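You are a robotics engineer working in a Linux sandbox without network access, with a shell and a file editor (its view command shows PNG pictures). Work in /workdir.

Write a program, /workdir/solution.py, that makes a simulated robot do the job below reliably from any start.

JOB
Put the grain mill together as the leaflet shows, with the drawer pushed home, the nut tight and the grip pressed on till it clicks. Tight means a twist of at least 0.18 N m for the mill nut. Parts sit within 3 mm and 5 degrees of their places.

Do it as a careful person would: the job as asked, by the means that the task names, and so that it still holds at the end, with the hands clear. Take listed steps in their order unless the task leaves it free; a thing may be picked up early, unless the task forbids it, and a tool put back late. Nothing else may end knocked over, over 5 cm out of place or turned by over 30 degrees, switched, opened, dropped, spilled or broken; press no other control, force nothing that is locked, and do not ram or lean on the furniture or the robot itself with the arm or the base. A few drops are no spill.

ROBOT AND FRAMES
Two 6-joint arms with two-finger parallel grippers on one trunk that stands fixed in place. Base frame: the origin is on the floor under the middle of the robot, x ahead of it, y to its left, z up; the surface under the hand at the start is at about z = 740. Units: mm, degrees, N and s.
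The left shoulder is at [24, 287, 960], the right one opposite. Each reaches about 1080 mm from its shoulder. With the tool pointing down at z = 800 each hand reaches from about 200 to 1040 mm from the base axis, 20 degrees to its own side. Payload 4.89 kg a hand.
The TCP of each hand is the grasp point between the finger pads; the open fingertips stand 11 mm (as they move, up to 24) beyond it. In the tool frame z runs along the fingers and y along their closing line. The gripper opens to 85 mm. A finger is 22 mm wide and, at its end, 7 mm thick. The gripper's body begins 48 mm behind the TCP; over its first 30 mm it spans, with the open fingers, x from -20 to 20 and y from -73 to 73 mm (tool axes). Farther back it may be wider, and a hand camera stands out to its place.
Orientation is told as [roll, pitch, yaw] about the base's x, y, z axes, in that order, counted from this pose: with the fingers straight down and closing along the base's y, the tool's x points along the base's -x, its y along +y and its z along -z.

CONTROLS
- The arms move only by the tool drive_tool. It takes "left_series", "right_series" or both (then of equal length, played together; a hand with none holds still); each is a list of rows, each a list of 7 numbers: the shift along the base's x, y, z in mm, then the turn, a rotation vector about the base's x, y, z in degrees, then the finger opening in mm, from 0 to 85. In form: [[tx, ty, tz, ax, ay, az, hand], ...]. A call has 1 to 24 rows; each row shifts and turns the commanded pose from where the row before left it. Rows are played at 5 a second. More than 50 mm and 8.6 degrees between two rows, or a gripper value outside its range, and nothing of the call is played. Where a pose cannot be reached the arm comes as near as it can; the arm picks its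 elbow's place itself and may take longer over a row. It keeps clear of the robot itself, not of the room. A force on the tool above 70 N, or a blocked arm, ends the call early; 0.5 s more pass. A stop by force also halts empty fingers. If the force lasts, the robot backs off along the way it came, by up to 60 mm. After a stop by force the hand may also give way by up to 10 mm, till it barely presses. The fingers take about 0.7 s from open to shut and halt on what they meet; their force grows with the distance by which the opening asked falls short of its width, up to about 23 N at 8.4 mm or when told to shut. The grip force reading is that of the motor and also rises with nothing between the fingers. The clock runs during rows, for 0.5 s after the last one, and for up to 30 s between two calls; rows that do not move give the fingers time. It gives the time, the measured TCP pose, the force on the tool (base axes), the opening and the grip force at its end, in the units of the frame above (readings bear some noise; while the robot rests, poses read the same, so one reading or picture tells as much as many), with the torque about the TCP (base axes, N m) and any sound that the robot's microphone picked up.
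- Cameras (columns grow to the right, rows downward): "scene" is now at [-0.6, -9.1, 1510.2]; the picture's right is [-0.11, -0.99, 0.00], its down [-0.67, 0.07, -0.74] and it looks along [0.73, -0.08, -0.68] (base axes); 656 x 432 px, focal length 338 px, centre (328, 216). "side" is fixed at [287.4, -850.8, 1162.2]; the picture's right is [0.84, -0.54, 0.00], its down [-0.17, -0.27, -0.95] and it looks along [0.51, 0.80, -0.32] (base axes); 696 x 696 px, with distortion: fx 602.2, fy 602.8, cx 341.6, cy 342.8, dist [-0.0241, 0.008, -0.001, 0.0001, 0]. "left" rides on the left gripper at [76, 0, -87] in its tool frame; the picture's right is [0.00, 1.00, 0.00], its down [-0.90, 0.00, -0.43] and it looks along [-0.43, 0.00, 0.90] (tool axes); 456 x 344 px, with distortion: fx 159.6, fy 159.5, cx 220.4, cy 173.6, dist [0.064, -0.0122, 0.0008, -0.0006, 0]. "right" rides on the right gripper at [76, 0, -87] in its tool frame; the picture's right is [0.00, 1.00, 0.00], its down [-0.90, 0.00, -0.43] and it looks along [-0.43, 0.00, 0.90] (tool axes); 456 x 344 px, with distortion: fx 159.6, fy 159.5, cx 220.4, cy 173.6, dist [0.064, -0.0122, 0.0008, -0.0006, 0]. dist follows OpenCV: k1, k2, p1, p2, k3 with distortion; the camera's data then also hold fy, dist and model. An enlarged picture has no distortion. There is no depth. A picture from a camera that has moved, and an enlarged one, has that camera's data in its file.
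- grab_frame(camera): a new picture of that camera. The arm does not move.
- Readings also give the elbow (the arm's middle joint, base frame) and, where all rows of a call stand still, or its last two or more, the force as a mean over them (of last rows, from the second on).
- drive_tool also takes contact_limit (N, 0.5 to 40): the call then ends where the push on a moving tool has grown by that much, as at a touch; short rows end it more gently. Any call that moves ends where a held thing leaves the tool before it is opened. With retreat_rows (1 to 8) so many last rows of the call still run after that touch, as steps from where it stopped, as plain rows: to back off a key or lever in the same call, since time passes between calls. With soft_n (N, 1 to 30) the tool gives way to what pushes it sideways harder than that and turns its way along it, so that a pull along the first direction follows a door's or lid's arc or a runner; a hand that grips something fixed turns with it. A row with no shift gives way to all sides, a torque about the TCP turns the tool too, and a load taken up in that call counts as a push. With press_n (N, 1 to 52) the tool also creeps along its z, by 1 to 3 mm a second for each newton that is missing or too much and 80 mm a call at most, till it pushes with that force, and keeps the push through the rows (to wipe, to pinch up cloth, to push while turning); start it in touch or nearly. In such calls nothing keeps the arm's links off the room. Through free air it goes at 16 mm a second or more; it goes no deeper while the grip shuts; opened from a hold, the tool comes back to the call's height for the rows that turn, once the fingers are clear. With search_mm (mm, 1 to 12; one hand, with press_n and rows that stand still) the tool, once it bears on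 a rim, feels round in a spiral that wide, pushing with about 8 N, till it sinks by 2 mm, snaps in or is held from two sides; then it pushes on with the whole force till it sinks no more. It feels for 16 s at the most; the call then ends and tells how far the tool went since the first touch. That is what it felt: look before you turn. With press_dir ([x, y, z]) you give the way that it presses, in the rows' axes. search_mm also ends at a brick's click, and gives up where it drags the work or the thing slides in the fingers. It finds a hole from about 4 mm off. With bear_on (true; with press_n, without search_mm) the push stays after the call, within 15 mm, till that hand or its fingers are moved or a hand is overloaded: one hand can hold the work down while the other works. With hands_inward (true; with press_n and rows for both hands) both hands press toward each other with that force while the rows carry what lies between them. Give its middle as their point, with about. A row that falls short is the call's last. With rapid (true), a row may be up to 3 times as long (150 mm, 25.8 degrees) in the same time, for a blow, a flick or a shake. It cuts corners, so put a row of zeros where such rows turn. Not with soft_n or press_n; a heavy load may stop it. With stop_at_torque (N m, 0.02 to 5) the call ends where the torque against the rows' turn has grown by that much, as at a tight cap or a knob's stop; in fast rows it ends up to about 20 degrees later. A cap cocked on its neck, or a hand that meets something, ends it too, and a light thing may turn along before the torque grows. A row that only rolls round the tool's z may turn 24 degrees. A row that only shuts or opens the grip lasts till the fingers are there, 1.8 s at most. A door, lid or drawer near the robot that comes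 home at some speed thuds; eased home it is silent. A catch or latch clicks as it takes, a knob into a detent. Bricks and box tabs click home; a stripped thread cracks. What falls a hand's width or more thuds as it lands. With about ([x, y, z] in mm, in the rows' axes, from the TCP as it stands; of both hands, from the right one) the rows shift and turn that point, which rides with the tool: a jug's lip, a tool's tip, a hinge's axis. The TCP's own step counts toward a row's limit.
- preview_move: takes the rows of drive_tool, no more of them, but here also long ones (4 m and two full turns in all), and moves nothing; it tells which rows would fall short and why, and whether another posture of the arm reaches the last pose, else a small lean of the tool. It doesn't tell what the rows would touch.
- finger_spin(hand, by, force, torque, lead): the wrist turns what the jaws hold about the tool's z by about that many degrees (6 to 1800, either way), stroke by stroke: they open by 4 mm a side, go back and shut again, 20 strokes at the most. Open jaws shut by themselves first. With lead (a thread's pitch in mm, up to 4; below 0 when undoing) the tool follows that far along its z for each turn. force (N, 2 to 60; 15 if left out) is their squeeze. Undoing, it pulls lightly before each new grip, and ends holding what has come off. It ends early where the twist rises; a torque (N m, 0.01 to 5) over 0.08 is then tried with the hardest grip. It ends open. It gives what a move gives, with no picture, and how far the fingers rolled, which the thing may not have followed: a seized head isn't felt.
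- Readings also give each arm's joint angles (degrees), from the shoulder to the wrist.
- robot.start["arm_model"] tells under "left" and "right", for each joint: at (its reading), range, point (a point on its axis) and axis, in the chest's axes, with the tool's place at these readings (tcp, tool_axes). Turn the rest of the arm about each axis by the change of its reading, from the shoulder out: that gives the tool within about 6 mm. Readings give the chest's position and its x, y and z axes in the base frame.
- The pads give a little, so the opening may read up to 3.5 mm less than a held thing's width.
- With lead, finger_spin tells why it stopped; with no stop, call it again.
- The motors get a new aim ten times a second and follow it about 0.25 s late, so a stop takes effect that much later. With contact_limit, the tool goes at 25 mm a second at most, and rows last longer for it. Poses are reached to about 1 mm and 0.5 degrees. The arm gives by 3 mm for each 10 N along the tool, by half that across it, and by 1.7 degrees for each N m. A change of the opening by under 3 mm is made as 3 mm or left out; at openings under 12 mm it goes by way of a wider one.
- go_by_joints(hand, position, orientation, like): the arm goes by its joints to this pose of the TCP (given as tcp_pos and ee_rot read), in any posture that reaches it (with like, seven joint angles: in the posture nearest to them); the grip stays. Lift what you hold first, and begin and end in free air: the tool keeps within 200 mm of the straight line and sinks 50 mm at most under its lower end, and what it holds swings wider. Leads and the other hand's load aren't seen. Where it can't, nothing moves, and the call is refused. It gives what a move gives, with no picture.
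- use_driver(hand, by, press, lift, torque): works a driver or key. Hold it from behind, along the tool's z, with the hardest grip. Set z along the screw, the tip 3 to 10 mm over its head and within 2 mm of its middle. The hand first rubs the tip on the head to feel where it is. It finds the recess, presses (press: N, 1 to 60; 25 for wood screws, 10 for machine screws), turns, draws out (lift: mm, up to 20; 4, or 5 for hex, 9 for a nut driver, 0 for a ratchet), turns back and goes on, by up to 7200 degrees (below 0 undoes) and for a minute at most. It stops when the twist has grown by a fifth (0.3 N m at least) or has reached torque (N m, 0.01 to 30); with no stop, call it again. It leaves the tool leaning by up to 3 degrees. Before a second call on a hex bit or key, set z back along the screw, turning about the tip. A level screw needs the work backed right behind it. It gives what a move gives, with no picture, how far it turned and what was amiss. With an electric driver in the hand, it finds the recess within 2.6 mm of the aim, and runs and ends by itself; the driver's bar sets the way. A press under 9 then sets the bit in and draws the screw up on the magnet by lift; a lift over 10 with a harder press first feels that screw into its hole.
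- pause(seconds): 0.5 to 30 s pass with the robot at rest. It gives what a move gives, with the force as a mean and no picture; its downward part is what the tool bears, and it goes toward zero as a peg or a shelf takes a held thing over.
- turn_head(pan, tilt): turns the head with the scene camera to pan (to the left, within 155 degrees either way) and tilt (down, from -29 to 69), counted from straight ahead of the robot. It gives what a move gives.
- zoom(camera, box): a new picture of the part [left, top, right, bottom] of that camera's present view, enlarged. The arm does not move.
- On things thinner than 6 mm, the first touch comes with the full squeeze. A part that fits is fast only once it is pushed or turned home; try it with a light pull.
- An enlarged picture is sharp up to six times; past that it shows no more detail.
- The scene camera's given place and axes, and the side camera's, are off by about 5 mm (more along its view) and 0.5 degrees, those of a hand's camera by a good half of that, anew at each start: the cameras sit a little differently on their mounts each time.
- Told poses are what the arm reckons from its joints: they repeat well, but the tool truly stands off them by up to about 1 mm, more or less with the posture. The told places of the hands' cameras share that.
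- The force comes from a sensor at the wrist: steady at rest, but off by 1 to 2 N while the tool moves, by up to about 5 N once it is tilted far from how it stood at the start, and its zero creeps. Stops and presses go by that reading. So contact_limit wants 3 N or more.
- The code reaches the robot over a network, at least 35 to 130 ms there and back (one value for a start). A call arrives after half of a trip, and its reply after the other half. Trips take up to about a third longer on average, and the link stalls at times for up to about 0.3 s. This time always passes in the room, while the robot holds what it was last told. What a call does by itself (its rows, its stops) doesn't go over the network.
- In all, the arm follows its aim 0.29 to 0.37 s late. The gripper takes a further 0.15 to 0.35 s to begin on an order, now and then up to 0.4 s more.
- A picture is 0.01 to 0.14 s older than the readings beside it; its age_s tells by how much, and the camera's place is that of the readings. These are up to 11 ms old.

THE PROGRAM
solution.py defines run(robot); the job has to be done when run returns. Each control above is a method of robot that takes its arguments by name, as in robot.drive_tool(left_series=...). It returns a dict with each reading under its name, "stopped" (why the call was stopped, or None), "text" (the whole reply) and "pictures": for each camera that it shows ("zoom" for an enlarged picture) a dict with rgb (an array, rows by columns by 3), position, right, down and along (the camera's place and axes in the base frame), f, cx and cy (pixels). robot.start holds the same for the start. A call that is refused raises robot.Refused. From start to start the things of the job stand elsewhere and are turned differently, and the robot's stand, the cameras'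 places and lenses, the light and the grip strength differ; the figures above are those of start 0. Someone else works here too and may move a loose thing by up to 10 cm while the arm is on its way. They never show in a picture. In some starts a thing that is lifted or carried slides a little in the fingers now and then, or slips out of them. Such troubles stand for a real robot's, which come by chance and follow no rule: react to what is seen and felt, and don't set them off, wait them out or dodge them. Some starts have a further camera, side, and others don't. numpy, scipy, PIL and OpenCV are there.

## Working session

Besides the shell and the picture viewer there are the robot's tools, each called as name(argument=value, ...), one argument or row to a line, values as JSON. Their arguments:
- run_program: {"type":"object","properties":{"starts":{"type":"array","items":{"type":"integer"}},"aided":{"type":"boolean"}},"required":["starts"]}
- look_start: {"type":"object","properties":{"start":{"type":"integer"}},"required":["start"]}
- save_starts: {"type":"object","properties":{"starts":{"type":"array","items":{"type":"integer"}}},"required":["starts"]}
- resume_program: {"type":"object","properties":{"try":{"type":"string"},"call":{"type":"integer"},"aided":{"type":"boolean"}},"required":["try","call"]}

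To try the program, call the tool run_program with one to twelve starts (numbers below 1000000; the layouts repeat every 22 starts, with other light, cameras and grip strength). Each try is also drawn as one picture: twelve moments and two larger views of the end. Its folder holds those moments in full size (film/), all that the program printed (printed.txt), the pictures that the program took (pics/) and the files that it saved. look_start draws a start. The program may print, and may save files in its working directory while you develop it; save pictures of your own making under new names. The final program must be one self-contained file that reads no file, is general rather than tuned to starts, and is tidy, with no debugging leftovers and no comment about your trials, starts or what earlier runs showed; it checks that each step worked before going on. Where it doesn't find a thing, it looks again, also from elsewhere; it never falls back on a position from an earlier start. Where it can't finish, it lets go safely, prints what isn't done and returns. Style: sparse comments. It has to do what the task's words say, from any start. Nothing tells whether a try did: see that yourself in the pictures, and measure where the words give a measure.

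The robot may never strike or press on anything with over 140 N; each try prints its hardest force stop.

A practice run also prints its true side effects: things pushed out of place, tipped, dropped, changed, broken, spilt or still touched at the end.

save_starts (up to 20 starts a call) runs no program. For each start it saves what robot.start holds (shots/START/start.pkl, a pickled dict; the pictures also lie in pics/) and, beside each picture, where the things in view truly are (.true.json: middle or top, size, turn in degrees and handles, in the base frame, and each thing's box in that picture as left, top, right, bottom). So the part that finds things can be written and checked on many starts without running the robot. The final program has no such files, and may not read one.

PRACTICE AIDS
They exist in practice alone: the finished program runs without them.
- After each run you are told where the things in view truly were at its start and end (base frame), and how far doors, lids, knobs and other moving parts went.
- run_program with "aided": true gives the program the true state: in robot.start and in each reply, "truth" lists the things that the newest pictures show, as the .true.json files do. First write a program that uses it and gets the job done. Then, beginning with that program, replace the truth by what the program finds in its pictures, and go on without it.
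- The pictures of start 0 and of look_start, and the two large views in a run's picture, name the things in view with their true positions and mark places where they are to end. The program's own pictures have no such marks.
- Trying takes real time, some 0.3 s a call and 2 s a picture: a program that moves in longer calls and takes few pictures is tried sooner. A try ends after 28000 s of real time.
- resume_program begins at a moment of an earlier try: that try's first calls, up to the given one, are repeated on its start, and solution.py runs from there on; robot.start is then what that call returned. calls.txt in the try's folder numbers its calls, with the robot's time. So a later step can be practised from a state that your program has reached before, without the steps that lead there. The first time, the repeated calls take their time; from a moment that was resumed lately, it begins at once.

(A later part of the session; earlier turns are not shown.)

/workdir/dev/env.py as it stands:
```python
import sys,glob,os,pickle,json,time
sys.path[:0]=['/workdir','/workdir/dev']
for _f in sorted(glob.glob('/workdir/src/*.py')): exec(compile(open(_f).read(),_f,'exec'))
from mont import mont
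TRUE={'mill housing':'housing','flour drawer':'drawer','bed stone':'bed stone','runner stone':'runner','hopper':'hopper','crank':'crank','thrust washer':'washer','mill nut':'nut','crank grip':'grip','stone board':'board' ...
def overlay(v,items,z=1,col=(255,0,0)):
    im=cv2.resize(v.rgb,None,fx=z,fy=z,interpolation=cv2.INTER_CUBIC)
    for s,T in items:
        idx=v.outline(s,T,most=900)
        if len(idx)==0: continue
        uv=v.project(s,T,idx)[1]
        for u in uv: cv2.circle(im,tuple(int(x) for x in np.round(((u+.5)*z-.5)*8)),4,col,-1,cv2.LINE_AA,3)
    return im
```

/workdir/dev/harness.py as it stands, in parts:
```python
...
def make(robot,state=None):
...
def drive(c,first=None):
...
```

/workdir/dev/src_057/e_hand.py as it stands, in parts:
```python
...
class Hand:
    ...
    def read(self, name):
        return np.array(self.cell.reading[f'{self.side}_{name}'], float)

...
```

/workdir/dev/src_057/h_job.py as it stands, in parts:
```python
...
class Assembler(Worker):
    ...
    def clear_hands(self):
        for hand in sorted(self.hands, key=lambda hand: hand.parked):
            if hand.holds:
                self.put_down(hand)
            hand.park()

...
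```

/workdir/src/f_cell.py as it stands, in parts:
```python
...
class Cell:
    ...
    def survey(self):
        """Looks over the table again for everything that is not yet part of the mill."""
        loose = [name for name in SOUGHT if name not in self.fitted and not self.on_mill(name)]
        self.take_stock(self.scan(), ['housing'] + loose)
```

```bash
cd /workdir; cat > dev/res.sh <<'E'
# usage: res.sh RUN_DIR STATE
cat > /workdir/solution.py <<F
exec(open('/workdir/dev/harness.py').read())
def run(robot):
    def first(c):
        c.clear_hands(); c.survey()
    drive(make(robot,'/workdir/runs/$1/state_$2.pkl'), first if '$2'.startswith('setback') else True)
F
E
sh dev/res.sh 056_start134 setback325
```

```text
(no output)
```

resume_program(
  try="056_start134",
  call=325,
  aided=true,
)

```text
start 134: the program ran to its end; ended at 1594 s after 467 calls; force stops 0; side effects: none; picture: runs/058_start134/film.png
truly, at the start (base frame, mm): mill housing middle [798.0, 135.0, 841.0], turned 87.0 degrees; bed stone middle [726.0, 350.0, 758.0], turned -155.0 degrees; runner stone middle [780.0, 430.0, 790.0], turned -90.0 degrees; hopper middle [919.0, 372.0, 795.0], turned -112.0 degrees; crank middle [922.0, -77.0, 771.0], turned -90.0 degrees; thrust washer middle [837.0, -174.0, 758.0], turned -90.0 degrees; flour drawer middle [770.0, -48.0, 774.0], turned 156.0 degrees; crank grip middle [976.0, -301.0, 753.0], turned -141.0 degrees; mill nut middle [719.0, -174.0, 756.0], turned -74.0 degrees; stone board middle [855.0, 370.0, 744.0], turned -90.0 degrees
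truly, at the end (base frame, mm): mill housing middle [639.0, 134.0, 841.0], turned 59.0 degrees; bed stone middle [639.0, 134.0, 834.0], turned -121.0 degrees; runner stone middle [640.0, 134.0, 886.0], turned -121.0 degrees; hopper middle [639.0, 133.0, 868.0], turned -140.0 degrees; crank middle [647.0, 146.0, 935.0], turned 59.0 degrees; thrust washer middle [639.0, 134.0, 929.0], turned -72.0 degrees; flour drawer middle [654.0, 126.0, 780.0], turned 59.0 degrees; crank grip middle [684.0, 207.0, 948.0], turned -126.0 degrees; mill nut middle [639.0, 134.0, 939.0], turned -127.0 degrees
truly, parts that move: light switch rocker turns from -7 (shut) to 7 (open) degrees: -7 at the start, -7 to -7 on the way, -7 at the end
Setback: the crank is not where it was.
Setback: the crank is not where it was.
Setback: the crank slipped out of the fingers.
DONE 1593.5
```

```bash
cd /workdir; grep -v "refit\|still [bhlrngw]\|feel" runs/058_start134/log.txt | cut -c1-200 | head -50; sh dev/res.sh 057_start145 setback560
```

```text
 604.2 find rests 0.64 
 604.2 find washer 0.44 ERR[ 1.6  2.6 -5.9] yaw90.1 t0
 609.0 STATE before_crank 351
 619.3 study crank 0.26 0.31 moved [-4.9 -0.2 -6.6] tilt 0.0 ERR[20.3 16.   6.5] yaw21.1 t90
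 619.3 SETBACK the crank is not where it was
 620.6 STATE setback356 356
 644.4 find crank 0.18 ERR[  75.1 -254.1 -169.5] yaw49.9 t90
 689.4 rummage crank 0.16 ERR[ 188.6  110.6 -171.1] yaw-40.5 t90 103
 689.4 rummage crank 0.33 ERR[-8.5 -7.2  5.4] yaw-179.7 t90 86
 689.4 rummage crank 0.19 ERR[  75.6 -253.8 -169.5] yaw49.8 t90 104
 723.0 study crank 0.34 0.45 moved [10.5  1.9 -6.8] tilt 75.9 ERR[ 2.1 -5.3 -1.4] yaw179.6 t90
 723.0 SETBACK the crank is not where it was
 724.3 STATE setback409 409
 746.8 find crank 0.26 ERR[ 229.6  111.5 -158.2] yaw-41.0 t90
 791.3 rummage crank 0.15 ERR[ 180.7  111.2 -167.7] yaw139.6 t90 90
 791.3 rummage crank 0.49 ERR[-14.6  16.2   1.3] yaw0.4 t90 90
 791.3 rummage crank 0.16 ERR[ 229.7  111.5 -158.2] yaw-40.7 t90 90
 825.9 study crank 0.51 0.64 moved [-1.2 -0.2  2. ] tilt 90.0 ERR[-15.7  16.    3.4] yaw-1.3 t90
 831.0 study crank 0.51 0.61 moved [-0.1 -0.5 -0.2] tilt 90.3 ERR[-14.7  15.7   1.1] yaw0.6 t90
 831.0 plan crank Way inf None None
 838.1 study crank 0.64 0.68 moved [-0.  -0.6  0.4] tilt 94.3 ERR[-14.7  15.1   1.5] yaw-0.3 t90
 843.2 study crank 0.55 0.69 moved [0.3 0.  1.1] tilt 91.0 ERR[-14.3  15.7   2.2] yaw0.7 t90
 843.2 plan crank Way inf None None
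 843.2 plan crank WayAside 14.2 left (array([ 0.13,  0.09, -0.99]), array([ 0.,  4., 16.]), 5.0)
 866.3 study crank 0.63 0.7 moved [-0.4  0.8 -0.9] tilt 89.5 ERR[-14.7  16.5   1.4] yaw-0.4 t90
 868.6 study crank 0.63 0.71 moved [-0.5  0.8 -0.8] tilt 89.2 ERR[-14.8  16.6   1.4] yaw-0.3 t90
 868.6 plan crank WayAside 14.2 left (array([ 0.25,  0.22, -0.94]), array([ 0.,  4., 22.]), 6.0)
 878.2 study crank 0.61 0.62 moved [-0.  -0.   0.1] tilt 89.3 ERR[-14.9  16.6   1.5] yaw-0.4 t90
 888.3 closed crank 8.2 43.8 [ 1.4  0.3 -0.2] [0.6 0.  0.1]
 890.2 lifted 8.2 [ 1.   1.3 -3.5] [-0.15  0.07 -0.06]
 890.2 load crank 0.69 [ 7.7  -0.66  1.97] [1.6 8.2 0.8] ERR[-9.3 21.8  2.8] yaw-0.7 t91
 906.2 put down crank [608.62 361.3  763.06] askew 60 tool [-0.41  0.23 -0.88] [-0.6  0.4 -2.2]
 924.1 find rests 0.68 
 924.1 still crank 0.18 ERR[-13.6  14.7  11.9] yaw1.0 t93
 924.1 find crank 0.52 ERR[-1.  -0.4  0.3] yaw0.4 t93
 949.7 study crank 0.67 0.75 moved [1. 0. 0.] tilt 90.0 ERR[ 0.  -0.4  0.3] yaw0.5 t93
 953.9 study crank 0.74 0.84 moved [-0.1  0.5 -0.3] tilt 93.3 ERR[-1.1  0.1 -0. ] yaw0.2 t93
 953.9 plan crank Way inf None None
 953.9 plan crank WayAside 12.9 left (array([-0.08, -0.04, -1.  ]), array([ 0.,  4., 16.]), 5.0)
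 967.9 study crank 0.83 0.86 moved [ 0.  -0.3  0.6] tilt 93.7 ERR[-1.1 -0.2  0.6] yaw0.3 t93
 970.1 study crank 0.79 0.88 moved [ 0.6 -0.4  0.3] tilt 90.0 ERR[-0.5 -0.3  0.3] yaw0.4 t93
 970.1 plan crank WayAside 12.8 left (array([-0.03, -0.07, -1.  ]), array([ 0.,  4., 16.]), 5.0)
 987.1 closed crank 8.2 44.0 [0.1 0.6 0.3] [0.1 0.7 0. ]
 989.1 lifted 8.2 [ 0.2  0.7 -2.9] [-0.14  0.02 -0.02]
 989.1 load crank 0.84 [ 0.51  0.39 -0.62] [-0.3  1.5  0.1] ERR[-0.8 -0.6  0.3] yaw-0.4 t90
 991.8 LOST crank [714. 259. 830.]
 991.8 SETBACK the crank slipped out of the fingers
 992.8 STATE setback531 531
1018.7 find rests 0.7 
1018.7 find crank 0.65 ERR[-1.1  0.1 -0.1] yaw-0.3 t0
```

resume_program(
  try="057_start145",
  call=560,
  aided=true,
)

```text
start 145: the program ran to its end; ended at 1423 s after 156 calls; force stops 0; side effects: none; picture: runs/059_start145/film.png
truly, at the start (base frame, mm): mill housing middle [611.0, -68.0, 841.0], turned -95.0 degrees; bed stone middle [501.0, 86.0, 758.0], turned -55.0 degrees; runner stone middle [510.0, 233.0, 790.0], turned -93.0 degrees; hopper middle [655.0, 138.0, 795.0], turned 25.0 degrees; crank middle [742.0, -282.0, 762.0], turned -95.0 degrees; thrust washer middle [605.0, -380.0, 758.0], turned -90.0 degrees; flour drawer middle [513.0, -260.0, 774.0], turned -177.0 degrees; crank grip middle [651.0, -244.0, 761.0], turned -164.0 degrees; mill nut middle [410.0, -304.0, 748.0], turned 71.0 degrees; crank board middle [605.0, -310.0, 748.0], turned -90.0 degrees; stone board middle [581.0, 169.0, 744.0], turned -93.0 degrees; mill leaflet middle [880.0, -70.0, 873.0], turned -90.0 degrees
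truly, at the end (base frame, mm): mill housing middle [611.0, -68.0, 841.0], turned -95.0 degrees; bed stone middle [610.0, -68.0, 834.0], turned -94.0 degrees; runner stone middle [612.0, -68.0, 886.0], turned -94.0 degrees; hopper middle [611.0, -67.0, 868.0], turned 10.0 degrees; crank middle [610.0, -81.0, 935.0], turned -95.0 degrees; thrust washer middle [611.0, -68.0, 929.0], turned -67.0 degrees; flour drawer middle [594.0, -67.0, 780.0], turned -95.0 degrees; crank grip middle [604.0, -153.0, 948.0], turned -99.0 degrees; mill nut middle [611.0, -68.0, 939.0], turned 26.0 degrees
truly, parts that move: light switch rocker turns from -7 (shut) to 7 (open) degrees: -7 at the start, -7 to -7 on the way, -7 at the end
DONE 1423.3
```

```bash
cd /workdir; grep -v "refit\|still [bhlrnw]\|feel" runs/059_start145/log.txt | cut -c1-200 | head -50
```

```text
1191.8 find grip 0.72 ERR[ 0.8 -0.3  0.6] yaw-171.9 t180
1216.0 rummage grip 0.73 ERR[ 0.5 -0.7  0.6] yaw-171.9 t180 180
1216.0 rummage grip 0.74 ERR[ 0.5 -0.6  1. ] yaw145.4 t180 179
1216.0 rummage grip 0.73 ERR[ 0.5 -0.7  0.6] yaw-171.9 t180 180
1227.3 STATE before_grip 607
1232.5 study grip 0.86 0.88 moved [ 1.3  0.6 -0. ] tilt 178.0 ERR[ 1.8 -0.   0.5] yaw-172.0 t180
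1236.8 study grip 0.75 0.88 moved [0.8 0.7 0. ] tilt 180.0 ERR[1.4 0.  0.6] yaw145.3 t180
1236.8 plan grip Way inf None None
1242.5 study grip 0.87 0.89 moved [ 0.6 -0.2 -0. ] tilt 178.0 ERR[ 2.  -0.2  0.5] yaw-172.0 t180
1246.9 study grip 0.76 0.87 moved [ 0.1 -0.1 -0. ] tilt 180.0 ERR[ 1.5 -0.   0.6] yaw145.3 t180
1246.9 plan grip Way inf None None
1246.9 plan grip WayAside 1.8 left (array([ 0.64, -0.03, -0.77]), array([-19.,   0.,  -7.]), 1.0)
1261.8 study grip 0.9 0.92 moved [-1.6  0.9 -0. ] tilt 177.7 ERR[-0.1  0.8  0.5] yaw145.3 t180
1264.2 study grip 0.84 0.92 moved [-1.2  1.1 -0. ] tilt 180.0 ERR[0.3 1.1 0.6] yaw145.3 t180
1264.2 plan grip WayAside 1.4 left (array([ 0.64, -0.03, -0.77]), array([-19.,   0.,  -7.]), 1.0)
1276.7 closed grip 29.7 44.4 [-0.5  0.2  1.8] [-1.  -0.1  0.5]
1278.6 lifted 29.7 [-0.7  0.4  0.5] [-0.07  0.03 -0.07]
1278.6 load grip 0.92 [-0.44  0.57 -1.38] [-1.3 -0.9  1.1] ERR[-0.4  1.5  0.6] yaw144.2 t178
1298.2 put down grip [597.74 421.01 749.86] askew 3 tool [ 0.15 -0.85 -0.5 ] [ 0.5  0.6 -0.9]
1298.2 plan grip Way inf None None
1298.2 plan grip WayAside 1.3 left (array([ 0.09, -0.62, -0.78]), array([-25.,   0.,   1.]), 1.0)
1303.0 study grip 0.87 0.9 moved [-1.4  0.6 -0. ] tilt 78.0 ERR[-0.8  1.3  0.1] yaw-50.6 t78
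1305.2 study grip 0.84 0.84 moved [-1.4  0.8 -0. ] tilt 78.0 ERR[-0.7  1.5  0.1] yaw-50.6 t78
1305.2 plan grip WayAside 0.8 left (array([-0.04,  0.4 , -0.91]), array([-23.,   0.,  28.]), 0.3)
1311.2 study grip 0.82 0.83 moved [-0.   0.1  0. ] tilt 78.0 ERR[-0.7  1.6  0.1] yaw-50.6 t78
1320.9 closed grip 28.8 44.9 [ 0.5 -0.5  4.5] [ 0.7 -1.   0.7]
1322.8 lifted 28.8 [-0.2  0.4  0.7] [-0.08 -0.03 -0.01]
1322.8 load grip 0.9 [-0.56 -0.06 -1.12] [-0.1  0.  -0.1] ERR[-0.6  1.4  0.8] yaw-55.5 t78
1333.7 put down grip [596.94 420.19 749.85] askew 0 tool [-0.07  0.4  -0.91] [-0.3  0.9 -1.4]
1333.7 plan grip Way 1.5 left (array([-0.07,  0.4 , -0.91]), array([-23.,   0.,  28.]), 0.3)
1337.3 study grip 0.81 0.82 moved [ 0.7  0.1 -1.1] tilt 78.0 ERR[0.  1.3 0.1] yaw-50.9 t78
1339.5 study grip 0.78 0.8 moved [ 0.6  0.5 -1.1] tilt 78.0 ERR[-0.   1.6  0.1] yaw-50.9 t78
1339.5 plan grip Way 1.5 left (array([-0.07,  0.4 , -0.91]), array([-23.,   0.,  28.]), 0.3)
1350.9 closed grip 28.8 44.2 [-0.9 -0.5  3.3] [ 0.4 -0.8  0.7]
1352.8 lifted 28.8 [-0.9  0.  -0.6] [ 0.06 -0.11 -0.06]
1352.8 load grip 0.9 [-0.09  0.02 -1.21] [-0.2  0.3 -0.3] ERR[-0.8  1.5  1. ] yaw-53.1 t78
1364.6 mill crank 0.64 [-0.3  2.  -1.2] -0.7 ERR[0.6 1.5 0.2] yaw-0.2 t0
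1364.6 tip 0.61 [0.14 0.04 0.2 ]
1367.3 load grip 0.9 [ 0.55  0.37 -1.27] [0.3 0.  0.4] ERR[0.1 2.2 0.2] yaw-16.4 t1
1378.5 bears grip [0.1 0.1 0.3] [0.1 1.  1.4]
1398.2 press 10 [ 0.1 -0.6 -1.8] [-0.6  0.5 10.7] 
1400.9 press 14 [ 0.3 -0.7 -2. ] [-0.9  1.4 14.2] 
1403.6 press 18 [ 0.5 -0.8 -2.4] [-0.7  1.4 17.8] 
1406.3 HEARD snap
1406.3 press 22 [ 0.2 -0.6 -3.2] [-1.3  2.2 21.7] snap
1415.6 mill housing 0.77 [-0.6  0.8 -0.3] -0.7 ERR[-0.4  1.2  1.7] yaw-0.1 t0
1415.6 confirm grip 0.87 [ 0.1  1.9 -0.9] 0.9 0.0 ERR[0.1 1.6 1.2] yaw3.1 t0
1423.3 DONE
```

```bash
cd /workdir; ls; ls dev src; wc -l src/*; cat build.py
```

```text
__pycache__
build.py
dev
lib0.py
mont.py
pics
runs
shots
show_truth.py
solution.py
src
start0
dev:
dims.py
ed.py
env.py
fake.py
found_1.pkl
found_10.pkl
found_2.pkl
found_3.pkl
found_4.pkl
found_5.pkl
found_7.pkl
found_8.pkl
found_9.pkl
harness.py
lg.sh
margins.py
meas.pkl
meas2.pkl
measure.py
measure2.py
ov.py
res.sh
rp.py
show.py
solution_027.py
solution_036.py
solution_042.py
solution_047.py
src_027
src_029
src_035
src_036
src_042
src_047
src_057
stub.py
sv.py
t28.py
t7.py
t_bury.py
t_col.py
t_cover.py
t_cover2.py
t_find.py
t_find2.py
t_fur.py
t_g.py
t_kin.py
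t_leaf.py
t_level.py
t_low.py
t_mem.py
t_misc.py
t_notch.py
t_paint.py
t_paint2.py
t_panel.py
t_plan.py
t_right.py
t_seat.py
t_show.py
t_tube.py
t_x.py

src:
a_geo.py
b_parts.py
c_see.py
cc_find.py
d_arm.py
e_hand.py
ee_grasp.py
f_cell.py
g_work.py
h_job.py
i_run.py
   210 src/a_geo.py
   114 src/b_parts.py
   145 src/c_see.py
   310 src/cc_find.py
   193 src/d_arm.py
   255 src/e_hand.py
    95 src/ee_grasp.py
   224 src/f_cell.py
   407 src/g_work.py
   454 src/h_job.py
     7 src/i_run.py
  2414 total
import glob,re
parts=[''.join(l for l in open(f) if not l.rstrip().endswith('# DEV')).strip('\n') for f in sorted(glob.glob('/workdir/src/*.py'))]
open('/workdir/solution.py','w').write('\n\n\n'.join(parts)+'\n')
```

```bash
cd /workdir; cat src/a_geo.py src/b_parts.py
```

```text
"""Assembles the grain mill: finds each part by fitting its shape to the hand cameras' pictures, plans a
clear grasp and path, fits the part by sight and touch, and checks it before going on."""
import contextlib
import itertools
from collections import namedtuple
from functools import cached_property, lru_cache, partial

import cv2
import numpy as np
from scipy.ndimage import grey_closing
from scipy.spatial import cKDTree
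from scipy.spatial.transform import Rotation

UP = np.array([0.0, 0.0, 1.0])


def best_of(results):
    """Of results that begin with a score, the one with the highest."""
    return max(results, key=lambda result: result[0])


# ---------------------------------------------------------------- poses

def turn(axis, degrees):
    axis = np.eye(3)['xyz'.index(axis)] if isinstance(axis, str) else unit(axis)
    T = np.eye(4)
    T[:3, :3] = Rotation.from_rotvec(axis * degrees, degrees=True).as_matrix()
    return T


def shift(x=0.0, y=0.0, z=0.0):
    T = np.eye(4)
    T[:3, 3] = x, y, z
    return T


def inverse(T):
    I = np.eye(4)
    I[:3, :3] = T[:3, :3].T
    I[:3, 3] = -T[:3, :3].T @ T[:3, 3]
    return I


def apply(T, points):
    return np.asarray(points, float) @ T[:3, :3].T + T[:3, 3]


def unit(v):
    v = np.asarray(v, float)
    return v / np.maximum(np.linalg.norm(v, axis=-1, keepdims=True), 1e-12)


def wrap(angle, period=360.0):
    return (angle + period / 2) % period - period / 2


def alike(A, B, millimetres, degrees):
    return distance(A, B) <= millimetres and np.linalg.norm(twist_between(A, B)) <= degrees


def heading(v):
    return float(np.degrees(np.arctan2(v[1], v[0])))


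def angle_between(a, b):
    return float(np.degrees(np.arccos(np.clip(unit(a) @ unit(b), -1, 1))))


def twist_between(A, B):
    return Rotation.from_matrix(B[:3, :3] @ A[:3, :3].T).as_rotvec(degrees=True)


def distance(A, B):
    return float(np.linalg.norm(A[:3, 3] - B[:3, 3]))


def nudged(T, step, about=None):
    """T shifted by step[:3] and turned by step[3:] (degrees) round a point, by default its own origin."""
    about = T[:3, 3] if about is None else about
    D = np.eye(4)
    D[:3, :3] = Rotation.from_rotvec(step[3:], degrees=True).as_matrix()
    D[:3, 3] = about + step[:3] - D[:3, :3] @ about
    return D @ T


# ---------------------------------------------------------------- shapes

class Shape:
    """Coloured triangles, and edges that each know the normals of their two faces."""

    def __init__(self):
        self.tris, self.paint, self.edges = [], [], []
        self.frame = np.eye(4)

    def at(self, frame):
        self.frame = frame
        return self

    def face(self, corners, paint):
        corners = apply(self.frame, corners)
        for i in range(1, len(corners) - 1):
            self.tris.append(corners[[0, i, i + 1]])
            self.paint.append(paint)
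        return self

    def edge(self, a, b, n1, n2, sharp=True):
        R = self.frame[:3, :3]
        self.edges.append([*apply(self.frame, a), *apply(self.frame, b), *R @ n1, *R @ n2, sharp])

    def wall(self, outline, z0, z1, paint, rims=(True, True)):
        outline = np.asarray(outline, float)
        sides = np.roll(outline, -1, 0) - outline
        normals = unit(np.c_[sides[:, 1], -sides[:, 0], np.zeros(len(sides))])
        for i, (a, b) in enumerate(zip(outline, outline + sides)):
            self.face([(*a, z0), (*b, z0), (*b, z1), (*a, z1)], paint)
            self.edge((*a, z0), (*a, z1), normals[i - 1], normals[i], normals[i - 1] @ normals[i] < 0.8)
            for z, n, wanted in ((z0, -UP, rims[0]), (z1, UP, rims[1])):
                if wanted:
                    self.edge((*a, z), (*b, z), normals[i], n)
        return self

    def prism(self, outline, z0, z1, paint, rims=(True, True)):
        self.face([(*p, z1) for p in outline], paint)
        self.face([(*p, z0) for p in outline[::-1]], paint)
        return self.wall(outline, z0, z1, paint, rims)

    def box(self, x0, x1, y0, y1, z0, z1, paint, rims=(True, True)):
        return self.prism(rectangle(x0, x1, y0, y1), z0, z1, paint, rims)

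    def lathe(self, profile, paint, n=36):
        """Turns (radius, height) points, listed with the solid on their left, about z."""
        profile = np.asarray(profile, float)
        paints = [paint] * len(profile) if isinstance(paint, str) else paint
        slopes, closed = unit(np.diff(profile, axis=0)), (profile[0] == profile[-1]).all()

        def point(j, k):
            a = 2 * np.pi * k / n
            return profile[j, 0] * np.cos(a), profile[j, 0] * np.sin(a), profile[j, 1]

        def normal(j, k):
            a = 2 * np.pi * (k + 0.5) / n
            return np.array([slopes[j, 1] * np.cos(a), slopes[j, 1] * np.sin(a), -slopes[j, 0]])

        for j, k in itertools.product(range(len(slopes)), range(n)):
            self.face([point(j, k), point(j, k + 1), point(j + 1, k + 1), point(j + 1, k)], paints[j])
            self.edge(point(j, k), point(j + 1, k), normal(j, k - 1), normal(j, k), False)
            if (j or closed) and profile[j, 0] > 0:
                sharp = slopes[j - 1] @ slopes[j] < 0.75 or paints[j - 1] != paints[j]
                self.edge(point(j, k), point(j, k + 1), normal(j - 1, k), normal(j, k), sharp)
        return self

    def done(self, spacing=2.0):
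        tris, edges = np.array(self.tris), np.array(self.edges, float)
        cross = np.cross(tris[:, 1] - tris[:, 0], tris[:, 2] - tris[:, 0])
        area = np.linalg.norm(cross, axis=1) / 2
        real = area > 1e-6
        self.tris, self.normals, area = tris[real], unit(cross[real]), area[real]
        self.paint = np.array(self.paint)[real]

        length = np.linalg.norm(edges[:, 3:6] - edges[:, :3], axis=1)
        counts = np.maximum(1, np.round(length / spacing)).astype(int)
        self.owner = np.repeat(np.arange(len(edges)), counts)
        self.along = np.concatenate([(np.arange(c) + 0.5) / c for c in counts])[:, None]
        e = edges[self.owner]
        self.dots = e[:, :3] + self.along * (e[:, 3:6] - e[:, :3])
        self.tangents, self.sides = unit(e[:, 3:6] - e[:, :3]), e[:, 6:12].reshape(-1, 2, 3)
        self.sharp, self.span = e[:, 12] > 0, (length / counts)[self.owner]

        rng = np.random.default_rng(0)
        count = int(np.clip(area.sum() / 20, 600, 3000))
        marks = (np.arange(count) + 0.5) / count * area.sum()
        self.skin_face = rng.permutation(np.searchsorted(np.cumsum(area), marks))
        self.skin = np.einsum('nk,nkj->nj', rng.dirichlet(np.ones(3), count), self.tris[self.skin_face])
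        corners = self.tris.reshape(-1, 3)
        self.low, self.high = corners.min(0), corners.max(0)
        self.middle = (self.low + self.high) / 2
        self.radius = float(np.linalg.norm(corners - self.middle, axis=1).max())
        cloud = np.vstack([corners, self.dots, self.skin])
        self.cloud = cloud[np.unique(np.floor(cloud / 5).astype(int), axis=0, return_index=True)[1]]
        return self

    def exposed(self, pose, count=60):
        """A few surface points and edge points that are not turned towards the floor."""
        up = pose[2, :3]
        skin = np.flatnonzero(self.normals[self.skin_face] @ up > -0.1)[:count]
        level = self.sides @ up
        dots = np.flatnonzero(np.where(self.sharp, level.max(1) > -0.1, np.abs(level.mean(1)) < 0.65))
        return skin, np.random.default_rng(0).permutation(dots)[:2 * count]


def rectangle(x0, x1, y0, y1):
    return [(x0, y0), (x1, y0), (x1, y1), (x0, y1)]


def arc(x, y, radius, start, end, n):
    return [(x + radius * np.cos(a), y + radius * np.sin(a)) for a in np.radians(np.linspace(start, end, n))]


def ring(radius, count):
    return np.array([(x, y, 0) for x, y in arc(0, 0, radius, 0, 360 - 360 / count, count)])


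def rounded_square(half, radius):
    c = half - radius
    return [p for k, (x, y) in enumerate(((c, c), (-c, c), (-c, -c), (c, -c)))
            for p in arc(x, y, radius, 90 * k, 90 * k + 90, 6)]


def hexagon(across, start=0.0):
    return arc(0, 0, across / np.sqrt(3), start, start + 300, 6)
# ---------------------------------------------------------------- the things on the table (mm)

TABLE = 740.0
BOARD = 8.0
SHAFT_TOP = 203.0
CRANK_THROW = 85.0


def housing_shape():
    s = Shape().prism(rounded_square(84.7, 18), 0, 13.5, 'iron')
    s.wall([(-54.7, -49.3), (-43.3, -49.3), (-43.3, 48), (43.3, 48), (43.3, -49.3), (54.7, -49.3), (54.7, 60),
            (-54.7, 60)], 13.5, 70, 'wood', (True, False))
    s.box(-58.6, 58.6, -51, 62.6, 70, 80.8, 'wood')
    s.lathe([(33.4, 80.8), (33.4, 83.8), (0, 83.8)], 'steel', 48).box(-25.8, 25.8, -1.9, 1.9, 83.8, 87.6, 'steel')
    return s.lathe([(3.9, 83.8), (3.9, SHAFT_TOP - 1.1), (2.8, SHAFT_TOP), (0, SHAFT_TOP)], 'steel', 16).done(2.5)


def drawer_shape():
    s = Shape().box(-51.6, 51.6, -7.6, 0, 0, 52.4, 'wood').box(-39, 39, 89.3, 93.5, 0, 49.8, 'wood')
    s.prism([(37.3, 0), (42.1, 0), (42.1, 91), (39.5, 93.5), (37.3, 93.5)], 0, 51.7, 'wood')
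    s.prism([(-37.3, 93.5), (-39.5, 93.5), (-42.1, 91), (-42.1, 0), (-37.3, 0)], 0, 51.7, 'wood')
    s.box(-37.3, 37.3, 0, 89.3, 0, 4, 'wood', (False, False))
    s.at(shift(z=27.8) @ turn('x', 90))
    return s.lathe([(4.5, 7.6), (4.5, 15.2), (8.5, 17), (8.5, 27), (0, 27)], 'brass', 20).done(2.5)


def bed_shape():
    return Shape().lathe([(4.4, 0), (29, 0), (29, 20), (4.4, 20), (4.4, 0)], 'granite', 48).done()


def hex_shape():
    s = Shape().wall(hexagon(17.1, 30), 75.5, 83, 'steel')
    for a, b in zip(hexagon(17.1, 30), hexagon(17.1, 90)):
        s.face([(*np.multiply(a, 0.46), 83), (*a, 83), (*b, 83), (*np.multiply(b, 0.46), 83)], 'steel')
    return s


def runner_shape():
    s = hex_shape().lathe([(4.5, 0), (29, 0), (29, 19.6), (11.8, 19.6), (11.8, 74.3), (10.8, 75.5), (8, 75.5)],
                          ['granite'] * 3 + ['steel'] * 3, 48)
    return s.lathe([(5.2, 83.02), (4.5, 83.02), (4.5, 0), (5.2, -0.02)], 'dark', 20).done()


def hopper_shape():
    profile = [(34.5, 0), (38.1, 0), (38.1, 46.2), (26.4, 53.2), (52.7, 76), (52.7, 92), (53.2, 92.1), (53.2, 94.3),
               (49, 94.3), (49, 76.2), (18.9, 52.2), (18.9, 48), (34.5, 42), (34.5, 0)]
    return Shape().lathe(profile, ['cream'] * 6 + ['iron'] * 2 + ['cream'] * 5, 48).done(2.5)


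def crank_shape():
    hub = arc(0, 0, 16.6, 44, 141, 9)
    side = arc(CRANK_THROW, 0, 11.1, 0, 131, 9) + hub + [(-29.7, 10.5)]
    outline = side + [(x, -y) for x, y in side[:0:-1]]
    s = Shape().wall(outline, 0, 7.8, 'iron').wall(hexagon(17.5, 30)[::-1], 0, 7.8, 'iron')
    pieces = [arc(CRANK_THROW, 0, 11.1, 0, 345, 24), [(8.8, -11.6), (78, -8.4), (78, 8.4), (8.8, 11.6)],
              rectangle(-30, -8.8, -10.5, 10.5)]
    for a in (30, 90, 210, 270):
        pieces.append(arc(0, 0, 10.1, a + 60, a, 2) + arc(0, 0, 16.6, a, a + 60, 5))
    for piece in pieces:
        s.face([(*p, 7.8) for p in piece], 'iron').face([(*p, 0) for p in piece[::-1]], 'iron')
    s.at(shift(-47.8)).lathe([(0, 0), (20.8, 0), (20.8, 10.2), (0, 10.2)], 'iron')
    return s.at(shift(CRANK_THROW)).lathe([(3.6, 7.8), (3.6, 28.8), (2.6, 29.8), (0, 29.8)], 'steel', 16).done()


def washer_shape():
    return Shape().lathe([(4.25, 0), (12.8, 0), (12.8, 3.8), (4.25, 3.8), (4.25, 0)], 'steel').done()


def nut_shape():
    profile = [(4.2, 0), (9.1, 0), (9.1, 3.2), (14.8, 5.5), (14.8, 14.8), (14.2, 16), (4.2, 16), (4.2, 0)]
    return Shape().lathe(profile, 'brass').done()


def grip_shape():
    profile = [(0, 20), (3.9, 20), (3.9, 0), (8.5, 0), (10.2, 9.7), (14, 22.7), (15.1, 30.9), (12.1, 38.4), (0, 41.5)]
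    return Shape().lathe(profile, 'wood').done()


def rests_shape():
    s = Shape()
    for x, y, half_x, half_y in ((29, 84.5, 4.5, 24.5), (-88, 84.5, 4.5, 24.5), (69.5, 0, 4, 15)):
        s.box(x - half_x, x + half_x, y - half_y, y + half_y, BOARD, 2 * BOARD, 'board')
    return s.done()


def leaflet_shape():
    s = Shape().box(-210, 210, -96, 96.5, 0, 5, 'paper', (False, False)).at(shift(0, -99, 6) @ turn('x', -30.6))
    for z in range(0, 300, 10):
        s.face([(x, 0, h) for x, h in rectangle(-210, 210, z, z + 10)], 'paper')
    s.face([(x, -0.1, z) for x, z in rectangle(87, 154.5, 10.5, 79)], 'iron')
    lines = [((-203, 96), (203, 96)), ((-203, 183), (203, 183)), ((-101.5, 9), (-101.5, 183)), ((49, 9), (49, 96))]
    for corners in (rectangle(-210, 210, 0, 300), rectangle(87, 154.5, 10.5, 79)):
        lines += zip(corners, corners[1:] + corners[:1])
    front = np.array([0.0, -1.0, 0.0])
    for a, b in lines:
        s.edge((a[0], 0, a[1]), (b[0], 0, b[1]), front, front)
    return s.done(6)


SHAPES = {'housing': housing_shape(), 'drawer': drawer_shape(), 'bed stone': bed_shape(), 'runner': runner_shape(),
          'hopper': hopper_shape(), 'crank': crank_shape(), 'washer': washer_shape(), 'nut': nut_shape(),
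          'grip': grip_shape(), 'rests': rests_shape(), 'leaflet': leaflet_shape(),
          'board': Shape().box(-120, 120, -130, 130, 0, BOARD, 'board').done(4)}
ROUND = ('bed stone', 'hopper', 'washer', 'nut', 'grip')
# The ways in which each part can rest on a level floor, the usual one first.
ATTITUDES = {name: [turn('y', tilt) for tilt in tilts] for name, tilts in
             {'bed stone': (0, 90, 180), 'runner': (0, 90, 107), 'hopper': (0, 79, 180), 'crank': (0, 187.4),
              'washer': (0, 90), 'nut': (0, 44, 90, 180), 'grip': (78, 0, 180), 'drawer': (0, 180)}.items()}
ATTITUDES['drawer'] += [turn('y', 90) @ turn('z', -6), turn('y', -90) @ turn('z', 6), turn('x', -90)]
ATTITUDES['crank'] += [turn('y', 4.2) @ turn('x', side) for side in (90, -90)]
HEX = hex_shape().done(0.7)
TUBE = hex_shape().lathe([(11.8, 50), (11.8, 74.3), (10.8, 75.5), (8, 75.5)], 'steel', 48).done(1.5)
SHAFT_TIP = Shape().at(shift(z=SHAFT_TOP)).lathe([(3.9, -14), (3.9, -1.1), (2.8, 0), (0, 0)], 'steel', 32).done(0.7)
PIN_TIP = Shape().at(shift(CRANK_THROW)).lathe([(3.6, 8), (3.6, 28.3), (2.4, 29.9), (0, 29.9)], 'steel', 32).done(0.7)
```

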